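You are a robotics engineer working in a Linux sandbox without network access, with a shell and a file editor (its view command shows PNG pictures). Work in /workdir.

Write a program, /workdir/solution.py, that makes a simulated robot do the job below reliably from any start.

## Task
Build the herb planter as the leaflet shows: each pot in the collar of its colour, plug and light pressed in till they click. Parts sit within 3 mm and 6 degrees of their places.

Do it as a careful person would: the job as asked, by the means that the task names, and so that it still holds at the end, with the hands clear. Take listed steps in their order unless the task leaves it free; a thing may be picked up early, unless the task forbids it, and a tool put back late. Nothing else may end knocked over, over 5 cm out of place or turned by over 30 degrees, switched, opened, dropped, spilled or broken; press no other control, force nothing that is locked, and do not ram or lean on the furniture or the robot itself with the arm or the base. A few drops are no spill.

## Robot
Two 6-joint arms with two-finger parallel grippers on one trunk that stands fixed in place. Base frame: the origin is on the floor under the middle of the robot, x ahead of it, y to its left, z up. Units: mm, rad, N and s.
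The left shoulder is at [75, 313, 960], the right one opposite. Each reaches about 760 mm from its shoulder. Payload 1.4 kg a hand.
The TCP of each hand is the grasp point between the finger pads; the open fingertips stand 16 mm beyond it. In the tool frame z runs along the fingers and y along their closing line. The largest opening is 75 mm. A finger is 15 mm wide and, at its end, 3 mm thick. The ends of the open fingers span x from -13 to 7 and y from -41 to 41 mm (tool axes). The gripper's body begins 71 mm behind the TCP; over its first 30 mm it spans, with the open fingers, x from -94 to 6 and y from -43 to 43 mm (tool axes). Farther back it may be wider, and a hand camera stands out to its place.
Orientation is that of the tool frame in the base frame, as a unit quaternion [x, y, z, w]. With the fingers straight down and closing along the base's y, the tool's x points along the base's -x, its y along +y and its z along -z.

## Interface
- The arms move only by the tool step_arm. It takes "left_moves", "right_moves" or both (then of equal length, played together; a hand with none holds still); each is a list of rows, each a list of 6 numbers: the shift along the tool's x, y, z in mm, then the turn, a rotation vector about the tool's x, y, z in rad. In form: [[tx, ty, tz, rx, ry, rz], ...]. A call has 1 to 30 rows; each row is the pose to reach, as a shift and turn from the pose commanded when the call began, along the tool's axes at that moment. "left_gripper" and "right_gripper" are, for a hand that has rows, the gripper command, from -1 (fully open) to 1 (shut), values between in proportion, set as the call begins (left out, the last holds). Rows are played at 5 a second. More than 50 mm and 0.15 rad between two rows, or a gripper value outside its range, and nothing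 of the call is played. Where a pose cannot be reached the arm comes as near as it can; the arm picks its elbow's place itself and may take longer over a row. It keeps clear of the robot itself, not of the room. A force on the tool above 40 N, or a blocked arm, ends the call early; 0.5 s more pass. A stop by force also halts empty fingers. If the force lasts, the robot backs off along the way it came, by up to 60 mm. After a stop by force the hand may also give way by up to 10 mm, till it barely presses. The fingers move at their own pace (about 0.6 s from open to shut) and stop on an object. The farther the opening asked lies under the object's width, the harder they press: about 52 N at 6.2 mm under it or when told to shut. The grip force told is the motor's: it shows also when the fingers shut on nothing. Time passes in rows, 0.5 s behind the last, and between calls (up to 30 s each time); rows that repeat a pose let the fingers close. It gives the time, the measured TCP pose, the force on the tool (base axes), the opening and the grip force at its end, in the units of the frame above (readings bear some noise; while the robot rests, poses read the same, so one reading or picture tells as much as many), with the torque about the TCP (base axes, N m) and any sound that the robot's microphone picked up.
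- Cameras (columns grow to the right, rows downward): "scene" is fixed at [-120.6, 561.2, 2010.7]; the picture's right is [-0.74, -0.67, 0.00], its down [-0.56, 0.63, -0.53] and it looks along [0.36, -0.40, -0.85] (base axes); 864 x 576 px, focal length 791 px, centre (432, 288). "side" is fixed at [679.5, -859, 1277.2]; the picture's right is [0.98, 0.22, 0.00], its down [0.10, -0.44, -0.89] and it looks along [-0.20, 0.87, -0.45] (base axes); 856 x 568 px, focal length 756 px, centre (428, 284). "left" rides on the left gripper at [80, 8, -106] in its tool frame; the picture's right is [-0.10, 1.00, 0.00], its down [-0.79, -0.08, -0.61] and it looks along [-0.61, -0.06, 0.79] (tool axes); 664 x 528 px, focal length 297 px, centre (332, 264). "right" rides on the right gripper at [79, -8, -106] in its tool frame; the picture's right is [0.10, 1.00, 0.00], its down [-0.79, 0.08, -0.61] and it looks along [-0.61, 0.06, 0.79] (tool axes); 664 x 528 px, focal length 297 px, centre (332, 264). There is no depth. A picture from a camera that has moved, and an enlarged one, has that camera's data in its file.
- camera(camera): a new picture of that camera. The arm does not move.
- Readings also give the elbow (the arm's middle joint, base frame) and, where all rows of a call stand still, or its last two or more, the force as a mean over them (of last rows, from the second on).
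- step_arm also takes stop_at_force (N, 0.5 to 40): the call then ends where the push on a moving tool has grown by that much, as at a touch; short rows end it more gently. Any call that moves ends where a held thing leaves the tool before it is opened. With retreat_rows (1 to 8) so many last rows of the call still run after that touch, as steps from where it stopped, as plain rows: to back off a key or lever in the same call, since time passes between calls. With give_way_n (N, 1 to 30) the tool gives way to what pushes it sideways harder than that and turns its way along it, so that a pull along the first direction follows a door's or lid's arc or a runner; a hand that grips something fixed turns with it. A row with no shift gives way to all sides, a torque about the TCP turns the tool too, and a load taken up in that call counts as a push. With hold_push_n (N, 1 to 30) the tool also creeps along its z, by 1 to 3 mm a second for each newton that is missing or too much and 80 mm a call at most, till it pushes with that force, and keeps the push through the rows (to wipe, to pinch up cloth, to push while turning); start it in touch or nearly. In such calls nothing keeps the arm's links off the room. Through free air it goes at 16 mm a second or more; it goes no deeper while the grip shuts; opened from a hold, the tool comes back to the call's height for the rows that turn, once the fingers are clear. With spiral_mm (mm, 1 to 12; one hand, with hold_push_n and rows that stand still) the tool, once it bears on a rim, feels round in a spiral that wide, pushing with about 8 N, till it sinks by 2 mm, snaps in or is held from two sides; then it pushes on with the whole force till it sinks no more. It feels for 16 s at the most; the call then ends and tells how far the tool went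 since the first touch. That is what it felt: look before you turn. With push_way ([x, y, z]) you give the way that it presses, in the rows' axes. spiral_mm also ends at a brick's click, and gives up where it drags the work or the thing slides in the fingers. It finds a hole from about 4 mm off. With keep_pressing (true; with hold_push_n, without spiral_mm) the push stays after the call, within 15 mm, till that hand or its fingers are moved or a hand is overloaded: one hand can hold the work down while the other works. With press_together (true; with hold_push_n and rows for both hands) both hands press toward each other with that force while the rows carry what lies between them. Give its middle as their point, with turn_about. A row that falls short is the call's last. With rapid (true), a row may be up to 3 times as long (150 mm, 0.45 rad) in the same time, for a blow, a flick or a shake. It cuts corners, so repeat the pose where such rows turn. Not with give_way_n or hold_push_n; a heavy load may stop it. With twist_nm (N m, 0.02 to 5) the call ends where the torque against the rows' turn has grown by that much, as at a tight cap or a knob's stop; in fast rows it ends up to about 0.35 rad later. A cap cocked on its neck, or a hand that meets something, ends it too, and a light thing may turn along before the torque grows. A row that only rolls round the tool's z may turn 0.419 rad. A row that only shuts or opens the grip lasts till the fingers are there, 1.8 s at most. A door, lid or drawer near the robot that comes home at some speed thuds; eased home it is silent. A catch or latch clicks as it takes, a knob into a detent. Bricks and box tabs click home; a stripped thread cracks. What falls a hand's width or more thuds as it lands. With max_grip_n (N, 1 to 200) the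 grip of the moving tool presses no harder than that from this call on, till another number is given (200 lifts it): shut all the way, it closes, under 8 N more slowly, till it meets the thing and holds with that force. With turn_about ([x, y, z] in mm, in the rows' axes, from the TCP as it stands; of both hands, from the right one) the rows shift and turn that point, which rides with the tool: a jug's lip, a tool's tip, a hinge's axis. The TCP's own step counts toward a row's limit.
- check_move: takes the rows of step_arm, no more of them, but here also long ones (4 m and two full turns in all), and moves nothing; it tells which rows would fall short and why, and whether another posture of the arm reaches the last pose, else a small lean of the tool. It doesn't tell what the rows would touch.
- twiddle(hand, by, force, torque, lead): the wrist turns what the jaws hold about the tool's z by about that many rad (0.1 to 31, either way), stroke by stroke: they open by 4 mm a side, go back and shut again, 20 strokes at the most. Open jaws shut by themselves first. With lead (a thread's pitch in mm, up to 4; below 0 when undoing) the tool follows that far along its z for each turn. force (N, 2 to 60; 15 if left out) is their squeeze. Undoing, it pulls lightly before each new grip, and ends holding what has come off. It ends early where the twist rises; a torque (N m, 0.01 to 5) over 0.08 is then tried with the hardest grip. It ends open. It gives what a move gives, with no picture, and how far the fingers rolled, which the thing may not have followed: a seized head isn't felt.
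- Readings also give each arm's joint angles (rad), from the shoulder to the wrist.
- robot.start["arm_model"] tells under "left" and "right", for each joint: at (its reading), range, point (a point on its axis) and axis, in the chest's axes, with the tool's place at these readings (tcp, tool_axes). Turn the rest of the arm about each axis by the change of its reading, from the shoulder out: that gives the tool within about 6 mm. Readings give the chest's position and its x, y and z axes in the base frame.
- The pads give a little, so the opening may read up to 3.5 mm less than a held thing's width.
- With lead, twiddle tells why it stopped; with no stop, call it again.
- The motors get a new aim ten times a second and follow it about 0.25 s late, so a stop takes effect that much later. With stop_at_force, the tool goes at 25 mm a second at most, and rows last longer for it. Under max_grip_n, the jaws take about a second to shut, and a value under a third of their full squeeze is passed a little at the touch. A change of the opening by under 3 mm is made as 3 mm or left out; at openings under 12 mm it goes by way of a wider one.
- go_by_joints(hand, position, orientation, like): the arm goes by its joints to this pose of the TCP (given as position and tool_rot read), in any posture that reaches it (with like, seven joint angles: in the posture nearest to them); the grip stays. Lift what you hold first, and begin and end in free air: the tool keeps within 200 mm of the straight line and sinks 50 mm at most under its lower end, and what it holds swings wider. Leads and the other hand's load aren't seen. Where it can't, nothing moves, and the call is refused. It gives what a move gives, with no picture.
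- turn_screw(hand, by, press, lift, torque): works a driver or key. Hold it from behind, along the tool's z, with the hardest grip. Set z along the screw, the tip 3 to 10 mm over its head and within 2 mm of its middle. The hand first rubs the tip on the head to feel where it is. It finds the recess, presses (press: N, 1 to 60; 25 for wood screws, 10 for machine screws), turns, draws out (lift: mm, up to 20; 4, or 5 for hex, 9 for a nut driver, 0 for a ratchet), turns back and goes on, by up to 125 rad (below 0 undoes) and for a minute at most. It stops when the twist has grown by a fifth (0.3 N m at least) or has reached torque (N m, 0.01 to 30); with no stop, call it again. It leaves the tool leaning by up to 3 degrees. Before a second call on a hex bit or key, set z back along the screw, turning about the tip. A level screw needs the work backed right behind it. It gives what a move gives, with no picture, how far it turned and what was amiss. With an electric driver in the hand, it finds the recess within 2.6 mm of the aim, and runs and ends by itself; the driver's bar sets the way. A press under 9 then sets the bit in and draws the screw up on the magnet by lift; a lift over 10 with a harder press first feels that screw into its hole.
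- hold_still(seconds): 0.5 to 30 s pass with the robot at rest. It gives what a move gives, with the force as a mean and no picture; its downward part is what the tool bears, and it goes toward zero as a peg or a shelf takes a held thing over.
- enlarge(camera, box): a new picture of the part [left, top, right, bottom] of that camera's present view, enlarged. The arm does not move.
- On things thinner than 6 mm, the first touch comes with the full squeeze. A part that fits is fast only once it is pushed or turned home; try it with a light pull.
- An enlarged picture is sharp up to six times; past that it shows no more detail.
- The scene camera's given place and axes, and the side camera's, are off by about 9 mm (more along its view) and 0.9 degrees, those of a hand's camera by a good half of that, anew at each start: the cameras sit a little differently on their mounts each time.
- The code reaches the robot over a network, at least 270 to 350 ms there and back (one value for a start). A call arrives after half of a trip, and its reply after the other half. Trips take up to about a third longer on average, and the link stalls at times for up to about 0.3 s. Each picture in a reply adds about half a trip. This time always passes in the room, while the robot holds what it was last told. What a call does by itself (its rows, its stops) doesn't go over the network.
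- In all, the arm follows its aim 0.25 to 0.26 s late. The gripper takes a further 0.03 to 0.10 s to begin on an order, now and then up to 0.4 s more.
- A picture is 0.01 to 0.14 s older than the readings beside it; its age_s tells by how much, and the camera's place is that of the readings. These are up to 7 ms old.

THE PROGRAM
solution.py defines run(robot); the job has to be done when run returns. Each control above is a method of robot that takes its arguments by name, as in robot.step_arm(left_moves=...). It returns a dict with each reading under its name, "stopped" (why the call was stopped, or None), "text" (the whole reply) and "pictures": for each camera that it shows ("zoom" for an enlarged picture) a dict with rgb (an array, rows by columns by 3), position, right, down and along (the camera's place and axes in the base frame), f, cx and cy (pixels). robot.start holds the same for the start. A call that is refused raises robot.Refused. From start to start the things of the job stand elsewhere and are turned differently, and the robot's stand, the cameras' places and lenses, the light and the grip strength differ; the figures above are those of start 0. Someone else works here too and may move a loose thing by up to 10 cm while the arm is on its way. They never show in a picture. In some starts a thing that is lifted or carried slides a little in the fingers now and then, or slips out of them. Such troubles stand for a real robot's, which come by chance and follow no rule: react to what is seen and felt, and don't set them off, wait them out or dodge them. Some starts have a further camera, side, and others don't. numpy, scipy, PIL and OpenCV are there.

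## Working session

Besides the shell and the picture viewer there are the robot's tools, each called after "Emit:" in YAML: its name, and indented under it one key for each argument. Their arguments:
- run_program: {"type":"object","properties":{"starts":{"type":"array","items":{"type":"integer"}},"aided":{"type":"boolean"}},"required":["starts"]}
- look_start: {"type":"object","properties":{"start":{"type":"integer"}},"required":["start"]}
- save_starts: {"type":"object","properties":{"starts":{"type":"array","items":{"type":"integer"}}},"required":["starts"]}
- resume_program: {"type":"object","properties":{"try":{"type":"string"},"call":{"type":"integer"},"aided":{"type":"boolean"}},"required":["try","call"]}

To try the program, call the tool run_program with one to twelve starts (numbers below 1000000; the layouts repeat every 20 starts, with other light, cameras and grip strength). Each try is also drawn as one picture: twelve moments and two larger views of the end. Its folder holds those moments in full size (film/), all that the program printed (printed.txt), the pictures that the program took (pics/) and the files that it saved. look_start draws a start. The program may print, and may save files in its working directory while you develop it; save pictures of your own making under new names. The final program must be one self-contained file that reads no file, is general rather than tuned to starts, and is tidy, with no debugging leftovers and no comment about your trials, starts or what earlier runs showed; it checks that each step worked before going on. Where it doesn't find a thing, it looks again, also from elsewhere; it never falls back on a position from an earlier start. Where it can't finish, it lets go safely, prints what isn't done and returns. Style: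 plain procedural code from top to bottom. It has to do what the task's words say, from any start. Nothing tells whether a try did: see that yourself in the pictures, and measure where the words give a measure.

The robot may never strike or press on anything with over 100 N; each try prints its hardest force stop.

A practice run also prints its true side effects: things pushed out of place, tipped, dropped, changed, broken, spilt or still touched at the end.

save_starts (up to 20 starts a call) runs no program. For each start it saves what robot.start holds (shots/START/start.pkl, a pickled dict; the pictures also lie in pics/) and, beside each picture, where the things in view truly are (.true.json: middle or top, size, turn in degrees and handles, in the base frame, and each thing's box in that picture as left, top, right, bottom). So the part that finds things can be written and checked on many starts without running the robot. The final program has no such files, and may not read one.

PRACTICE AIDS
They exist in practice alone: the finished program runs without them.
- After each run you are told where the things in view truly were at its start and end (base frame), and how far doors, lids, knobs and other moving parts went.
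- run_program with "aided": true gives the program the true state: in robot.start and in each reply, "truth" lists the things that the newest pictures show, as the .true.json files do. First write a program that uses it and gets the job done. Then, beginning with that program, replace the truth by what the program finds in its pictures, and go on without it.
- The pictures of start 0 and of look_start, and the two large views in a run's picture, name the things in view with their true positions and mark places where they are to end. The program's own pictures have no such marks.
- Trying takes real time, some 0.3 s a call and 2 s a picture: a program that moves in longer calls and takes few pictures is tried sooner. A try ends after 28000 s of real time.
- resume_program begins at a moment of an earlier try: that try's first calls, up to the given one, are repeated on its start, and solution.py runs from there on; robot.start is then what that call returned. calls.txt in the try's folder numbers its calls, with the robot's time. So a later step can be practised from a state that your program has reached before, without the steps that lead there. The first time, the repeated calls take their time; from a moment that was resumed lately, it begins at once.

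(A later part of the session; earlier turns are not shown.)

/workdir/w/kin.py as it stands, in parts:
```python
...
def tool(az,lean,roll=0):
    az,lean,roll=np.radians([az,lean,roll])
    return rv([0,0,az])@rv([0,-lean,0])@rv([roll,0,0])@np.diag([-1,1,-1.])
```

```bash
cd /workdir; ls runs; cat runs/003*/printed.txt
```

```text
002_start1
003_start1
right t 2.8 real 1.5 cmd [166.4 235.5   4.3] got [161.8 234.1   5.2] err [-4.6 -1.4  0.9] [0.13 0.37 0.15] F [-6.9, -2.8, -3.8] None []
clock: 2.8
left_position: [239.1, 489.0, 997.2]
left_tool_rot: [-0.003, 1.0, 0.007, -0.002]
left_contact_force: [0.9, -0.5, -1.2]
left_torque: [0.01, 0.01, 0.03]
left_grip_width: 75.0
left_grip_force: 0.0
left_joint angles: [-0.696, 0.073, 0.0, 1.682, 1.379, 1.585, -0.688]
left_elbow: [89.9, 325.0, 1223.1]
right_position: [445.4, -201.4, 1000.9]
right_tool_rot: [-0.172, 0.97, 0.032, 0.168]
right_contact_force: [-6.9, -2.8, -3.8]
right_torque: [0.02, -0.03, 0.1]
right_grip_width: 75.0
right_grip_force: 0.1
right_joint angles: [0.244, 0.342, 0.0, 1.335, 1.122, 1.531, -0.099]
right_elbow: [165.2, -273.8, 1208.8]
right joints allow a turn about the tool's z of: [2.269, -1.92]
chest position: [0.0, -0.1, 960.0]
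chest axes: [[1.0, 0.0, 0.0], [0.0, 1.0, 0.0], [0.0, 0.0, 1.0]]
right t 3.8 real 0.6 cmd [ 4.6  1.4 -0.9] got [ 5.2  1.7 -0.6] err [0.6 0.3 0.3] [0.15 0.14 0.26] F [-5.0, -2.5, -1.8] None []
right t 4.8 real 0.6 cmd [-0.6 -0.3 -0.3] got [2.3 0.  0.6] err [2.9 0.3 0.9] [ 0.18 -0.33 -0.09] F [1.7, -0.5, 0.6] None []
right t 5.9 real 0.6 cmd [-2.9 -0.3 -0.9] got [-0.2  0.  -0.5] err [2.7 0.3 0.4] [-0.05 -0.37 -0.13] F [0.5, -0.3, 0.2] None []
right t 6.9 real 0.8 cmd [-2.7 -0.3 -0.4] got [-2.2 -0.6 -3. ] err [ 0.5 -0.3 -2.6] [-0.15  0.21 -0.13] F [6.8, 0.8, 2.9] None []
right t 8.9 real 1.1 cmd [109.5  70.3 -67.4] got [104.1  69.  -64.9] err [-5.4 -1.3  2.5] [-0.2   0.31  0.11] F [-10.1, -4.2, -2.7] None []
right t 10.0 real 0.6 cmd [ 5.4  1.3 -2.5] got [ 4.9  0.9 -3.2] err [-0.5 -0.4 -0.7] [-0.07  0.22  0.14] F [-9.2, -3.1, -2.6] None []
right t 11.0 real 0.5 cmd [0.5 0.4 0.7] got [1.7 1.4 0.9] err [1.2 1.  0.2] [ 0.08 -0.12 -0.19] F [-7.7, -3.1, -2.2] None []
right t 12.0 real 0.8 cmd [-1.2 -1.  -0.2] got [ 0.2 -0.3  0.1] err [1.4 0.7 0.3] [ 0.21 -0.21 -0.16] F [-1.1, 0.5, 0.7] None []
right t 13.0 real 0.6 cmd [-1.4 -0.7 -0.3] got [ 0.3  0.1 -0.5] err [ 1.7  0.8 -0.2] [-0.01 -0.25 -0.22] F [2.2, 0.4, 1.9] None []
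right t 14.1 real 0.6 cmd [1. 0. 0.] got [0.1 0.  0. ] err [-0.9  0.   0. ] [0. 0. 0.] F [1.6, 0.9, 1.2] None []
right t 15.1 real 0.5 cmd [1. 0. 0.] got [0.  0.1 0. ] err [-1.   0.1  0. ] [0. 0. 0.] F [-1.1, -0.4, 0.0] None []
right t 16.1 real 0.6 cmd [1. 0. 0.] got [0.1 0.1 0. ] err [-0.9  0.1  0. ] [0. 0. 0.] F [-5.0, -2.7, -0.7] None []
right t 17.1 real 0.8 cmd [1. 0. 0.] got [1.6 0.2 1. ] err [0.6 0.2 1. ] [ 0.04 -0.25  0.01] F [-5.5, -2.3, -2.1] None []
right t 18.1 real 0.5 cmd [1. 0. 0.] got [ 1.2 -0.1 -0.2] err [ 0.2 -0.1 -0.2] [ 0.02 -0.11 -0.01] F [-6.0, -2.1, -1.9] None []
right t 19.2 real 0.6 cmd [-1.  0.  0.] got [0.1 0.1 0.1] err [1.1 0.1 0.1] [0. 0. 0.] F [-6.3, -2.3, -1.8] None []
right t 20.2 real 0.5 cmd [-1.  0.  0.] got [-0.1 -0.1  0.3] err [ 0.9 -0.1  0.3] [0. 0. 0.] F [3.2, 0.5, 0.9] None []
right t 21.3 real 0.5 cmd [-1.  0.  0.] got [-0.1  0.1 -0.3] err [ 0.9  0.1 -0.3] [0. 0. 0.] F [0.8, -0.6, 0.0] None []
right t 22.3 real 0.8 cmd [-1.  0.  0.] got [-1.1  0.3 -1.6] err [-0.1  0.3 -1.6] [-0.07  0.24  0.1 ] F [3.4, 0.3, 1.0] None []
right t 23.3 real 0.5 cmd [-1.  0.  0.] got [-1.3 -0.6 -2.5] err [-0.3 -0.6 -2.5] [-0.06  0.33  0.02] F [3.3, 0.1, 1.7] None []
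right t 24.3 real 0.5 cmd [-1.  0.  0.] got [-1.2 -0.4 -1.2] err [-0.2 -0.4 -1.2] [-0.02  0.14 -0.01] F [9.6, 3.4, 2.3] None []
right t 25.3 real 0.6 cmd [-1.  0.  0.] got [-2.3 -0.1 -4.5] err [-1.3 -0.1 -4.5] [-0.21  0.56 -0.02] F [5.8, 1.1, 0.8] None []
right t 26.4 real 0.5 cmd [0. 1. 0.] got [-0.1  0.1 -0.1] err [-0.1 -0.9 -0.1] [0. 0. 0.] F [3.9, 1.0, 0.6] None []
right t 27.4 real 0.8 cmd [0. 1. 0.] got [-0.1  0.4  0.1] err [-0.1 -0.6  0.1] [0. 0. 0.] F [4.3, 0.9, 0.2] None []
right t 28.5 real 0.5 cmd [0. 1. 0.] got [-0.1  0.5  0. ] err [-0.1 -0.5  0. ] [-0.03 -0.    0.11] F [1.3, 0.6, -0.2] None []
right t 29.6 real 0.6 cmd [0. 1. 0.] got [-0.5  1.2  0.3] err [-0.5  0.2  0.3] [0. 0. 0.] F [0.1, -1.5, -0.6] None []
right t 30.8 real 0.6 cmd [0. 1. 0.] got [0.1 0.4 0.1] err [ 0.1 -0.6  0.1] [ 0.02 -0.11 -0.  ] F [-6.6, -2.7, -2.9] None []
right t 31.8 real 0.6 cmd [0. 1. 0.] got [0.1 1.3 0.7] err [0.1 0.3 0.7] [ 0.02 -0.14  0.01] F [-0.1, 0.0, -0.4] None []
right t 32.8 real 0.7 cmd [ 0. -1.  0.] got [0.  0.  0.1] err [0.  1.  0.1] [0. 0. 0.] F [-0.6, -0.5, -1.3] None []
right t 34.0 real 0.6 cmd [ 0. -1.  0.] got [ 0.3 -0.4  0.4] err [0.3 0.6 0.4] [ 0.02 -0.11 -0.  ] F [7.1, 2.3, 0.8] None []
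right t 35.0 real 0.5 cmd [ 0. -1.  0.] got [ 0.  -0.2 -0.2] err [ 0.   0.8 -0.2] [-0.02  0.11  0.  ] F [0.4, 1.1, -1.1] None []
right t 36.1 real 0.5 cmd [ 0. -1.  0.] got [ 0.1 -0.3  0. ] err [0.1 0.7 0. ] [0. 0. 0.] F [1.7, 0.1, -0.4] None []
right t 37.1 real 0.5 cmd [ 0. -1.  0.] got [ 0.4 -1.   0.2] err [0.4 0.  0.2] [ 0.02 -0.11 -0.  ] F [3.7, 0.3, 0.8] None []
right t 38.2 real 0.8 cmd [ 0. -1.  0.] got [ 0.1 -0.4  0. ] err [0.1 0.6 0. ] [ 0.03  0.   -0.11] F [2.9, 2.5, 0.3] None []
right t 39.2 real 0.5 cmd [ 0. -1.  0.] got [-0.1 -0.1  0. ] err [-0.1  0.9  0. ] [0. 0. 0.] F [5.0, 1.3, 0.1] None []
right t 40.2 real 0.5 cmd [ 0. -1.  0.] got [-1.  -0.7 -1.6] err [-1.   0.3 -1.6] [-0.15  0.23 -0.04] F [5.8, 2.7, 0.6] None []
right t 41.2 real 0.5 cmd [0. 0. 1.] got [ 0.1 -0.1 -0.2] err [ 0.1 -0.1 -1.2] [0. 0. 0.] F [1.6, 0.9, -0.4] None []
right t 42.3 real 0.5 cmd [0. 0. 1.] got [ 0.  -0.1  0.3] err [ 0.  -0.1 -0.7] [0. 0. 0.] F [3.2, 1.5, -0.6] None []
right t 43.4 real 0.7 cmd [0. 0. 1.] got [0.  0.  0.1] err [ 0.   0.  -0.9] [0. 0. 0.] F [1.9, 1.1, -0.5] None []
right t 44.4 real 0.5 cmd [0. 0. 1.] got [-0.1 -0.2  0.1] err [-0.1 -0.2 -0.9] [0. 0. 0.] F [1.6, 1.3, -1.8] None []
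right t 45.4 real 0.5 cmd [0. 0. 1.] got [-0.7 -0.5  0.5] err [-0.7 -0.5 -0.5] [-0.04  0.22  0.01] F [-1.3, 0.5, -2.7] None []
right t 46.5 real 0.5 cmd [0. 0. 1.] got [-0.4 -0.1  0.2] err [-0.4 -0.1 -0.8] [-0.02  0.14 -0.01] F [0.7, -0.3, -2.0] None []
right t 47.7 real 0.6 cmd [ 0.  0. -1.] got [0.1 0.  0. ] err [0.1 0.  1. ] [0. 0. 0.] F [-1.1, 0.3, -1.8] None []
right t 48.8 real 0.8 cmd [ 0.  0. -1.] got [ 0.1 -0.1  0.1] err [ 0.1 -0.1  1.1] [ 0.02 -0.14  0.01] F [0.2, 0.3, -1.0] None []
right t 49.9 real 0.5 cmd [ 0.  0. -1.] got [0.  0.  0.1] err [0.  0.  1.1] [0. 0. 0.] F [0.5, 1.3, -1.5] None []
right t 50.9 real 0.5 cmd [ 0.  0. -1.] got [0.1 0.  0.1] err [0.1 0.  1.1] [0. 0. 0.] F [1.9, 0.2, -0.3] None []
right t 51.9 real 0.5 cmd [ 0.  0. -1.] got [0.1 0.  0. ] err [0.1 0.  1. ] [0. 0. 0.] F [3.2, 0.8, 0.3] None []
right t 52.9 real 0.5 cmd [ 0.  0. -1.] got [0.3 0.5 0.1] err [0.3 0.5 1.1] [ 0.02 -0.11 -0.  ] F [2.4, 1.8, 0.1] None []
right t 54.0 real 0.7 cmd [ 0.  0. -1.] got [ 0.7  0.1 -0.7] err [0.7 0.1 0.3] [ 0.02 -0.11 -0.  ] F [4.4, 1.3, 1.1] None []
right t 55.0 real 0.5 cmd [ 0.  0. -1.] got [0.2 0.  0. ] err [0.2 0.  1. ] [ 0.02 -0.11 -0.  ] F [9.7, 4.0, 1.5] None []
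right hand would fall short: row 1 (row 1: the arm is stretched; short by 118.0 mm and 0.0 rad; no clear posture reaches the last pose from here)
taken
clock: 57.6
left_position: [239.2, 488.9, 997.2]
left_tool_rot: [-0.003, 1.0, 0.007, -0.002]
left_contact_force: [0.4, 0.4, -0.3]
left_mean force: [-0.04, 0.1, -0.07]
left_torque: [-0.02, -0.01, -0.03]
left_grip_width: 75.0
left_grip_force: 0.0
left_joint angles: [-0.695, 0.073, 0.0, 1.682, 1.379, 1.585, -0.688]
left_elbow: [89.9, 325.0, 1223.1]
right_position: [557.9, -129.6, 920.0]
right_tool_rot: [-0.167, 0.953, 0.042, 0.25]
right_contact_force: [4.2, 0.8, 0.4]
right_mean force: [3.83, 1.57, 0.67]
right_torque: [0.01, 0.03, -0.02]
right_grip_width: 75.0
right_grip_force: 0.0
right_joint angles: [0.33, 0.723, 0.0, 1.115, 0.791, 1.566, -0.016]
right_elbow: [244.0, -237.1, 1158.1]
chest position: [0.0, -0.1, 960.0]
chest axes: [[1.0, 0.0, 0.0], [0.0, 1.0, 0.0], [0.0, 0.0, 1.0]]
```

```bash
cd /workdir; cat > w/dev.py <<'EOF'
import numpy as np, pickle, time
from kin import *
np.set_printoptions(precision=2,suppress=True,linewidth=200)
def proj(p, X):
    d=np.array(X,float)-p['position']
    z=d@p['along']
    return np.stack([p['cx']+p['f']*(d@p['right'])/z, p['cy']+p['f']*(d@p['down'])/z],-1)
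class D:
    def __init__(s,robot): s.robot=robot; s.r=robot.start; s.log=[]
    def pose(s,h): return np.array(s.r[h+'_position']),Rot.from_quat(s.r[h+'_tool_rot']).as_matrix()
    def move(s,h,p,R,step=30,extra=0,v=False,**kw):
        p0,R0=s.pose(h); t=R0.T@(np.array(p)-p0); w=Rot.from_matrix(R0.T@R).as_rotvec()
        n=int(max(1,np.ceil(np.linalg.norm(t)/step),np.ceil(np.linalg.norm(w)/.12)))
        rows=[(np.r_[t,w]*min(1,(k+1)/n)).tolist() for k in range(n+extra)]
        s.r=s.robot.step_arm(**{h+'_moves':rows},**kw)
        p1,R1=s.pose(h)
        if v or s.r['stopped']: print(h,'t',s.r['clock'],'cmd',np.array(p)-p0,'got',p1-p0,'err',p1-p,np.degrees(Rot.from_matrix(R1@R.T).as_rotvec()),'F',s.r[h+'_contact_force'],s.r['stopped'])
    def shot(s,cam,name,box=None):
        r=s.robot.camera(camera=cam) if box is None else s.robot.enlarge(camera=cam,box=[int(b) for b in box])
        p=dict(list(r['pictures'].values())[0]); p['cam']=cam; p['name']=name; p['r']={k:v for k,v in s.r.items() if k not in('pictures','text')}
        s.log.append(p); return p
    def zoom(s,cam,name,X,rad):
        p=s.robot.start['pictures'][cam]; u=proj(p,X); H,W=p['rgb'].shape[:2]
        r=max(H/12,rad*p['f']/((np.array(X)-p['position'])@p['along'])); r=min(r,H/2); w=r*W/H
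        u=np.clip(u,[w,r],[W-w,H-r])
        return s.shot(cam,name,[u[0]-w,u[1]-r,u[0]+w,u[1]+r])
    def save(s): pickle.dump(s.log,open('log.pkl','wb'))
EOF
cat > solution.py <<'EOF'
import sys; sys.path.insert(0,'/workdir/w')
from dev import *
def run(robot):
    d=D(robot)
    d.move('left',[240,490,1010],tool(0,0))
    for cam in ('scene','side'):
        d.shot(cam,'full')
        for n,X,r in [('tl',[580,40,800],75),('tm',[600,-70,800],75),('tr',[580,-180,800],75),('d1',[450,175,785],60),('d2',[550,175,785],60),('d3',[660,175,785],60),('gauge',[550,280,800],60),('light',[600,-360,860],130),('pots',[460,-350,790],70)]:
            d.zoom(cam,n,X,r)
    k=0
    for h,P in (('right',[((450,-300,1000),0,10),((450,-150,950),20,10),((560,-100,920),20,30),((520,-200,900),40,20),((560,-130,900),0,45),((540,0,900),50,40),((450,-330,890),0,0),((400,-350,1050),0,30),((283,-435,1000),0,0)]),
                ('left',[((450,200,980),0,10),((450,100,950),-30,10),((560,0,920),-30,35),((520,175,880),0,20),((520,175,880),50,40),((560,-100,920),-40,50),((480,150,920),-80,20),((500,280,920),0,20)])):
        for p,az,l in P:
            d.move(h,p,tool(az,l),v=True); d.shot(h,f'h{k}'); 
            if k in(0,2,9,11):
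                d.shot(h,f'f{k}',[200,140,464,350])
                for cam in('scene','side'): d.zoom(cam,f'g{k}',np.array(p)+[-20,0,40],90)
            k+=1
    d.save()
EOF
```

```text
(no output)
```

Emit:
run_program:
  starts: [1,3,16,18]

```text
start 1: the program ran to its end; ended at 67 s after 67 calls; force stops 0; side effects: none; picture: runs/004_start1/film.png
truly, at the start (base frame, mm): pot deck middle [550.0, 175.0, 780.0], turned 0.0 degrees; basil net pot middle [430.0, -400.0, 791.0], turned -90.0 degrees; thyme net pot middle [425.0, 280.0, 791.0], turned -90.0 degrees; chive net pot middle [430.0, -315.0, 791.0], turned -90.0 degrees; parsley net pot middle [510.0, 280.0, 791.0], turned -90.0 degrees; water gauge middle [585.0, 280.0, 806.0], turned -90.0 degrees; filler plug middle [505.0, -320.0, 772.0], turned -90.0 degrees; planter light middle [597.0, -360.0, 851.0], turned -90.0 degrees
truly, at the end (base frame, mm): pot deck middle [550.0, 175.0, 780.0], turned 0.0 degrees; basil net pot middle [430.0, -400.0, 791.0], turned -90.0 degrees; thyme net pot middle [425.0, 280.0, 791.0], turned -90.0 degrees; chive net pot middle [430.0, -315.0, 791.0], turned -90.0 degrees; parsley net pot middle [510.0, 280.0, 791.0], turned -90.0 degrees; water gauge middle [585.0, 280.0, 806.0], turned -90.0 degrees; filler plug middle [505.0, -320.0, 772.0], turned -90.0 degrees; planter light middle [597.0, -360.0, 851.0], turned -90.0 degrees; herb trough middle [590.0, -70.0, 796.0], turned -90.0 degrees; planter board middle [550.0, -70.0, 778.0], turned -90.0 degrees; nutcracker middle [785.0, 500.0, 784.0], turned -90.0 degrees
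right t 13.5 cmd [166.2 135.4   4.3] got [164.5 134.3   5.6] err [-1.7 -1.1  1.3] [ 0.23 -0.21  0.02] F [-8.1, 0.6, -5.2] None
right t 17.5 cmd [  1.7 151.1 -51.3] got [ -1.  150.5 -51.7] err [-2.7 -0.6 -0.4] [-0.11  0.54  0.01] F [-2.9, -1.7, -1.9] None
right t 20.1 cmd [112.7  50.6 -29.6] got [115.5  48.7 -28.7] err [ 2.8 -1.9  0.9] [-0.22 -0.06 -0.02] F [-12.5, -4.0, -2.4] None
right t 23.6 cmd [-42.8 -98.1 -20.9] got [-38.3 -94.1 -28.1] err [ 4.5  4.  -7.2] [-0.38 -0.35 -0.2 ] F [1.3, 0.2, -0.4] None
right t 26.4 cmd [35.5 66.   7.2] got [32.7 63.2  6.7] err [-2.8 -2.8 -0.5] [0.44 1.21 0.43] F [1.2, -1.3, -0.8] None
right t 29.4 cmd [-17.2 132.8   0.5] got [-15.  131.4   9.9] err [ 2.2 -1.4  9.4] [ 0.1  -1.41 -0.9 ] F [-8.6, -4.6, -3.1] None
right t 33.1 cmd [ -92.2 -328.6  -19.4] got [ -92.3 -323.4  -21. ] err [-0.1  5.2 -1.6] [0.23 0.11 1.26] F [-5.5, 0.8, -1.6] None
right t 35.6 cmd [-49.9 -25.2 161.6] got [-46.7 -26.4 160.1] err [ 3.2 -1.2 -1.5] [-0.41  0.45 -0.7 ] F [3.7, 0.7, 2.9] None
right t 38.1 cmd [-120.2  -83.8  -48.5] got [-117.2  -83.6  -45.1] err [3.  0.2 3.4] [-0.11 -1.72  0.11] F [0.8, 1.6, 1.0] None
left t 42.0 cmd [ 210.  -290.2  -30.5] got [ 206.8 -290.9  -26.3] err [-3.2 -0.7  4.2] [-0.89  0.13 -0.31] F [1.6, 0.8, 1.1] None
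left t 45.8 cmd [  3.2 -99.3 -34.2] got [  5.2 -97.  -33.7] err [2.  2.3 0.5] [ 0.57 -0.11  0.75] F [-8.5, 5.0, -4.2] None
left t 48.5 cmd [ 108.  -102.3  -30.5] got [ 105.2 -103.1  -29.6] err [-2.8 -0.8  0.9] [-0.32  0.32 -0.77] F [-10.8, 7.2, -3.6] None
left t 52.6 cmd [-37.2 175.8 -40.9] got [-34.3 170.1 -51.2] err [  2.9  -5.7 -10.3] [ 0.19  0.19 -0.43] F [0.9, -0.9, -0.9] None
left t 55.5 cmd [-2.9  5.7 10.3] got [-3.7  8.9 20.7] err [-0.8  3.2 10.4] [-0.58 -0.87  0.3 ] F [-7.0, 4.3, -0.8] None
left t 59.6 cmd [  40.8 -278.2   29.6] got [  43.9 -275.3   29.2] err [ 3.1  2.9 -0.4] [-0.07 -0.01  1.19] F [-5.8, 4.6, -1.3] None
left t 62.9 cmd [-83.1 247.1   0.4] got [-78.8 243.5  -8.8] err [ 4.3 -3.6 -9.2] [ 0.65  0.87 -0.75] F [7.1, -2.2, -0.3] None
left t 66.6 cmd [ 15.7 133.6   9.2] got [ 12.4 132.7   9. ] err [-3.3 -0.9 -0.2] [-0.22  0.66 -0.74] F [2.5, -0.1, -0.5] None

start 3: the program ran to its end; ended at 68 s after 67 calls; force stops 0; side effects: none; picture: runs/004_start3/film.png
truly, at the start (base frame, mm): pot deck middle [550.0, 175.0, 780.0], turned 0.0 degrees; basil net pot middle [430.0, -400.0, 791.0], turned -90.0 degrees; thyme net pot middle [425.0, 280.0, 791.0], turned -90.0 degrees; chive net pot middle [430.0, -315.0, 791.0], turned -90.0 degrees; parsley net pot middle [510.0, 280.0, 791.0], turned -90.0 degrees; water gauge middle [585.0, 280.0, 806.0], turned -90.0 degrees; filler plug middle [505.0, -320.0, 772.0], turned -90.0 degrees; planter light middle [597.0, -360.0, 851.0], turned -90.0 degrees; planter board middle [550.0, -70.0, 778.0], turned -90.0 degrees
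truly, at the end (base frame, mm): pot deck middle [550.0, 175.0, 780.0], turned 0.0 degrees; basil net pot middle [430.0, -400.0, 791.0], turned -90.0 degrees; thyme net pot middle [425.0, 280.0, 791.0], turned -90.0 degrees; chive net pot middle [430.0, -315.0, 791.0], turned -90.0 degrees; parsley net pot middle [510.0, 280.0, 791.0], turned -90.0 degrees; water gauge middle [585.0, 280.0, 806.0], turned -90.0 degrees; filler plug middle [505.0, -320.0, 772.0], turned -90.0 degrees; planter light middle [597.0, -360.0, 851.0], turned -90.0 degrees; herb trough middle [590.0, -70.0, 796.0], turned -90.0 degrees; planter board middle [550.0, -70.0, 778.0], turned -90.0 degrees; nutcracker middle [785.0, 500.0, 784.0], turned -90.0 degrees
right t 14.9 cmd [167.6 134.3   4.4] got [162.6 134.    3.7] err [-5.  -0.3 -0.7] [ 0.21 -0.21  0.25] F [-7.4, -0.2, -3.2] None
right t 18.9 cmd [  5.  150.3 -49.3] got [  3.4 146.5 -47.7] err [-1.6 -3.8  1.6] [-0.22  0.65 -0.36] F [-4.3, -3.1, -2.7] None
right t 21.3 cmd [111.6  53.8 -31.6] got [115.9  56.4 -28.1] err [4.3 2.6 3.5] [ 0.36 -0.32  0.24] F [7.1, 3.0, 1.6] None
right t 25.1 cmd [ -44.3 -102.6  -23.5] got [-40.6 -99.1 -34.4] err [  3.7   3.5 -10.9] [-0.82 -0.14 -0.24] F [7.2, 2.0, 1.0] None
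right t 27.8 cmd [36.3 66.5 10.9] got [33.1 64.1 11.3] err [-3.2 -2.4  0.4] [0.46 1.06 0.69] F [5.3, 1.5, -0.1] None
right t 30.7 cmd [-16.8 132.4  -0.4] got [-12.6 129.8  11. ] err [ 4.2 -2.6 11.4] [ 0.32 -1.5  -1.37] F [-8.4, -4.5, -1.4] None
right t 34.4 cmd [ -94.2 -327.4  -21.4] got [ -90.7 -320.   -19.6] err [3.5 7.4 1.8] [0.11 0.11 1.38] F [-7.2, 0.5, -2.1] None
right t 37.0 cmd [-53.5 -27.4 158.2] got [-51.6 -31.9 156. ] err [ 1.9 -4.5 -2.2] [-0.63  0.57 -0.76] F [5.7, 0.9, 3.5] None
right t 39.5 cmd [-118.9  -80.5  -47.8] got [-113.9  -82.2  -47.3] err [ 5.  -1.7  0.5] [ 0.   -1.6   0.23] F [-0.9, 2.5, 0.1] None
left t 43.2 cmd [ 207.7 -291.2  -29.6] got [ 201.9 -293.   -25.4] err [-5.8 -1.8  4.2] [-1.08 -0.1  -0.78] F [-7.5, 2.8, -3.0] None
left t 47.0 cmd [  5.8 -98.2 -34.2] got [  6.9 -95.5 -36. ] err [ 1.1  2.7 -1.8] [ 0.64 -0.12  1.23] F [-1.7, 2.0, -0.9] None
left t 49.5 cmd [ 108.9 -102.7  -28.2] got [ 105.5 -105.2  -26.6] err [-3.4 -2.5  1.6] [ 0.02  0.72 -0.71] F [-5.9, 3.4, -0.3] None
left t 53.7 cmd [-36.6 177.5 -41.6] got [-31.3 171.3 -48.4] err [ 5.3 -6.2 -6.8] [-0.5  -0.28 -1.14] F [6.8, -2.4, 0.1] None
left t 56.6 cmd [-5.3  6.2  6.8] got [-7.9 10.4 14.9] err [-2.6  4.2  8.1] [-0.24 -0.27  0.82] F [-6.2, 3.8, -0.9] None
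left t 60.7 cmd [  42.6 -279.2   31.9] got [  45.8 -275.8   31.8] err [ 3.2  3.4 -0.1] [-0.27 -0.53  1.15] F [-10.0, 8.9, -1.5] None
left t 63.8 cmd [-83.2 246.6   0.1] got [-79.1 242.5  -7.9] err [ 4.1 -4.1 -8. ] [ 0.52  1.27 -0.74] F [4.0, -0.2, 0.0] None
left t 67.5 cmd [ 15.9 134.1   8. ] got [ 13.7 133.7   8.4] err [-2.2 -0.4  0.4] [ 0.05  0.3  -0.92] F [-0.8, 0.2, -1.8] None

start 16: the program ran to its end; ended at 67 s after 67 calls; force stops 0; side effects: none; picture: runs/004_start16/film.png
truly, at the start (base frame, mm): pot deck middle [550.0, 175.0, 780.0], turned 0.0 degrees; basil net pot middle [430.0, -400.0, 791.0], turned -90.0 degrees; thyme net pot middle [425.0, 280.0, 791.0], turned -90.0 degrees; chive net pot middle [430.0, -315.0, 791.0], turned -90.0 degrees; parsley net pot middle [510.0, 280.0, 791.0], turned -90.0 degrees; water gauge middle [585.0, 280.0, 806.0], turned -90.0 degrees; filler plug middle [505.0, -320.0, 772.0], turned -90.0 degrees; planter light middle [597.0, -360.0, 851.0], turned -90.0 degrees
truly, at the end (base frame, mm): pot deck middle [550.0, 175.0, 780.0], turned 0.0 degrees; basil net pot middle [430.0, -400.0, 791.0], turned -90.0 degrees; thyme net pot middle [425.0, 280.0, 791.0], turned -90.0 degrees; chive net pot middle [430.0, -315.0, 791.0], turned -90.0 degrees; parsley net pot middle [510.0, 280.0, 791.0], turned -90.0 degrees; water gauge middle [585.0, 280.0, 806.0], turned -90.0 degrees; filler plug middle [505.0, -320.0, 772.0], turned -90.0 degrees; planter light middle [597.0, -360.0, 851.0], turned -90.0 degrees; herb trough middle [590.0, -70.0, 796.0], turned -90.0 degrees; planter board middle [550.0, -70.0, 778.0], turned -90.0 degrees; nutcracker middle [785.0, 500.0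, 784.0], turned -90.0 degrees
right t 13.1 cmd [166.1 135.1   5.2] got [164.5 133.7   6.7] err [-1.6 -1.4  1.5] [ 0.21 -0.21  0.25] F [-8.9, 0.4, -3.5] None
right t 17.3 cmd [  1.6 151.4 -51.5] got [  3.1 151.  -51. ] err [ 1.5 -0.4  0.5] [-0.04  0.33 -0.35] F [-8.1, -3.7, -3.0] None
right t 19.6 cmd [108.5  50.4 -30.5] got [105.5  49.7 -28.9] err [-3.  -0.7  1.6] [-0.31  0.15  0.21] F [-10.1, -4.3, -1.1] None
right t 23.3 cmd [-37.  -99.3 -21.6] got [-31.2 -94.4 -33.6] err [  5.8   4.9 -12. ] [-0.28 -0.19 -0.39] F [3.9, 2.2, -0.5] None
right t 26.1 cmd [34.2 65.1 12. ] got [32.2 61.2 13.9] err [-2.  -3.9  1.9] [0.19 0.95 0.45] F [-1.3, -1.8, -1.3] None
right t 29.1 cmd [-18.  133.9  -1.9] got [-16.4 132.5   8.4] err [ 1.6 -1.4 10.3] [ 0.4  -1.51 -1.19] F [-8.8, -6.0, -2.1] None
right t 32.8 cmd [ -91.6 -328.6  -20.3] got [ -88.6 -325.7  -20.4] err [ 3.   2.9 -0.1] [ 0.23 -0.11  1.49] F [-3.3, 0.8, -1.3] None
right t 35.2 cmd [-53.  -22.9 160.1] got [-49.4 -20.4 159. ] err [ 3.6  2.5 -1.1] [-0.52  0.93 -0.73] F [3.5, -0.8, 2.0] None
right t 37.8 cmd [-120.6  -87.5  -48.9] got [-117.8  -89.9  -45.6] err [ 2.8 -2.4  3.3] [-0.23 -1.6   0.11] F [-2.2, 2.5, -1.2] None
left t 41.6 cmd [ 209.6 -290.4  -30.3] got [ 207.1 -290.8  -28.3] err [-2.5 -0.4  2. ] [-0.8   0.13 -0.07] F [3.7, -0.1, 2.2] None
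left t 45.4 cmd [  2.5 -99.6 -32. ] got [  2.1 -96.7 -31. ] err [-0.4  2.9  1. ] [ 0.71 -0.03  0.76] F [-8.6, 4.7, -3.9] None
left t 47.9 cmd [ 110.4 -102.9  -31. ] got [ 109.  -103.4  -30.2] err [-1.4 -0.5  0.8] [-0.25  0.3  -0.98] F [-12.3, 7.3, -3.5] None
left t 52.1 cmd [-38.6 175.5 -40.8] got [-34.6 167.5 -51.6] err [  4.   -8.  -10.8] [-0.37  0.08 -0.53] F [6.9, -1.6, -0.1] None
left t 55.0 cmd [-4.   8.  10.8] got [-5.7 12.8 21.3] err [-1.7  4.8 10.5] [-0.45 -0.33  0.7 ] F [-6.8, 4.9, -1.5] None
left t 59.1 cmd [  41.7 -279.8   29.5] got [  43.8 -278.5   29.7] err [2.1 1.3 0.2] [ 0.06 -0.38  0.9 ] F [-4.1, 4.8, 0.1] None
left t 62.2 cmd [-82.1 248.7  -0.2] got [-81.  242.1  -8.1] err [ 1.1 -6.6 -7.9] [ 0.5   0.82 -0.92] F [-0.3, 0.3, -0.6] None
left t 65.9 cmd [ 18.9 136.6   7.9] got [ 16.  138.    7.7] err [-2.9  1.4 -0.2] [-0.24  0.77 -0.62] F [1.3, -1.2, -0.7] None

start 18: the program ran to its end; ended at 66 s after 67 calls; force stops 0; side effects: none; picture: runs/004_start18/film.png
truly, at the start (base frame, mm): pot deck middle [550.0, 175.0, 780.0], turned 0.0 degrees; basil net pot middle [430.0, -400.0, 791.0], turned -90.0 degrees; thyme net pot middle [425.0, 280.0, 791.0], turned -90.0 degrees; chive net pot middle [430.0, -315.0, 791.0], turned -90.0 degrees; parsley net pot middle [510.0, 280.0, 791.0], turned -90.0 degrees; water gauge middle [585.0, 280.0, 806.0], turned -90.0 degrees; filler plug middle [505.0, -320.0, 772.0], turned -90.0 degrees; planter light middle [597.0, -360.0, 851.0], turned -90.0 degrees
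truly, at the end (base frame, mm): pot deck middle [550.0, 175.0, 780.0], turned 0.0 degrees; basil net pot middle [430.0, -400.0, 791.0], turned -90.0 degrees; thyme net pot middle [425.0, 280.0, 791.0], turned -90.0 degrees; chive net pot middle [430.0, -315.0, 791.0], turned -90.0 degrees; parsley net pot middle [510.0, 280.0, 791.0], turned -90.0 degrees; water gauge middle [585.0, 280.0, 806.0], turned -90.0 degrees; filler plug middle [505.0, -320.0, 772.0], turned -90.0 degrees; planter light middle [597.0, -360.0, 851.0], turned -90.0 degrees; herb trough middle [590.0, -70.0, 796.0], turned -90.0 degrees; planter board middle [550.0, -70.0, 778.0], turned -90.0 degrees; nutcracker middle [785.0, 500.0, 784.0], turned -90.0 degrees
right t 14.4 cmd [167.2 135.4   3.9] got [165.8 132.9   6.1] err [-1.4 -2.5  2.2] [-0.01 -0.21  0.11] F [0.1, -0.4, 1.2] None
right t 18.2 cmd [  1.4 152.5 -52.2] got [  0.1 152.1 -52.8] err [-1.3 -0.4 -0.6] [ 0.23  0.61 -0.09] F [-8.1, -3.2, -3.2] None
right t 20.5 cmd [111.3  50.4 -29.4] got [112.2  50.7 -27.3] err [0.9 0.3 2.1] [-0.08  0.08  0.26] F [-9.4, -3.8, -2.8] None
right t 23.9 cmd [ -40.9 -100.3  -22.1] got [-36.1 -96.3 -29.3] err [ 4.8  4.  -7.2] [-0.51 -0.49 -0.61] F [1.7, 0.7, -0.5] None
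right t 26.6 cmd [35.2 66.   7.2] got [33.3 63.9  9. ] err [-1.9 -2.1  1.8] [0.35 0.95 0.64] F [4.5, 0.8, 1.1] None
right t 29.4 cmd [-18.1 132.1  -1.8] got [-17.5 129.8   5. ] err [ 0.6 -2.3  6.8] [ 0.05 -1.27 -1.26] F [-7.0, -3.4, -1.6] None
right t 33.1 cmd [ -90.6 -327.7  -16.8] got [ -87.1 -323.7  -19.2] err [ 3.5  4.  -2.4] [0.34 0.   1.49] F [-1.7, 0.5, -0.5] None
right t 35.5 cmd [-53.5 -24.  162.4] got [-50.9 -25.  159.6] err [ 2.6 -1.  -2.8] [-0.74  0.68 -0.79] F [4.9, 0.4, 3.8] None
right t 38.1 cmd [-119.6  -84.   -47.2] got [-116.4  -83.2  -44. ] err [3.2 0.8 3.2] [ 0.11 -1.83  0.  ] F [-1.8, 2.9, -0.5] None
left t 41.9 cmd [ 210.9 -290.5  -30.3] got [ 210.6 -290.9  -24.7] err [-0.3 -0.4  5.6] [-1.34  0.02 -0.46] F [-7.0, 2.9, -3.3] None
left t 45.6 cmd [  0.3 -99.6 -35.6] got [  0.9 -97.  -33.8] err [0.6 2.6 1.8] [ 0.31 -0.16  0.84] F [3.1, -1.9, 1.6] None
left t 48.1 cmd [ 109.4 -102.6  -31.8] got [ 109.2 -104.2  -30.2] err [-0.2 -1.6  1.6] [-0.08 -0.08 -0.3 ] F [6.6, -2.8, 1.7] None
left t 52.1 cmd [-39.8 176.6 -41.6] got [-39.4 170.9 -52.3] err [  0.4  -5.7 -10.7] [ 0.2   0.55 -1.13] F [2.8, -1.1, -0.1] None
left t 55.0 cmd [-0.4  5.7 10.7] got [-0.8  9.7 20.2] err [-0.4  4.   9.5] [-0.86 -0.8   0.63] F [-5.2, 3.7, -0.8] None
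left t 59.0 cmd [  40.4 -279.    30.5] got [  43.3 -277.    28.8] err [ 2.9  2.  -1.7] [ 0.1  -0.12  1.  ] F [0.3, 0.5, -0.1] None
left t 62.1 cmd [-82.9 248.    1.7] got [-81.3 242.9  -8.2] err [ 1.6 -5.1 -9.9] [ 0.57  1.67 -0.81] F [4.5, -2.9, 0.2] None
left t 65.8 cmd [ 18.4 135.1   9.9] got [ 16.3 135.7  11.2] err [-2.1  0.6  1.3] [ 0.14  0.42 -0.79] F [2.1, -1.1, -0.5] None
```

```bash
cd /workdir; cat > w/lm.py <<'EOF'
import sys,pickle,re
from PIL import Image, ImageDraw
def sheet(out,ims,cols,size=None,names=None):
    ims=[Image.fromarray(i) if not isinstance(i,Image.Image) else i for i in ims]
    if size: ims=[i.resize((size,int(i.height*size/i.width)),Image.LANCZOS) for i in ims]
    w=max(i.width for i in ims);h=max(i.height for i in ims)
    W=Image.new('RGB',(w*cols,h*((len(ims)+cols-1)//cols)))
    for k,i in enumerate(ims):
        i=i.copy()
        if names: ImageDraw.Draw(i).text((3,3),names[k],fill=(255,255,0))
        W.paste(i,((k%cols)*w,(k//cols)*h))
    W.save(out)
if __name__=='__main__':
    L=[p for p in pickle.load(open(sys.argv[1],'rb')) if re.fullmatch(sys.argv[2],p['cam']+':'+p['name'])]
    sheet('/workdir/w/a.png',[p['rgb'] for p in L],int(sys.argv[3]),int(sys.argv[4]) or None,[p['cam']+':'+p['name'] for p in L])
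EOF
python3 w/lm.py runs/004_start1/log.pkl '.*:h(0|1|2|3|4|6|9|10|11|12|13|15)' 4 450; cp w/a.png w/b.png;  python3 w/lm.py runs/004_start1/log.pkl '(.*:f(0|9))|(.*:g2)' 2 700
```

```text
(no output)
```

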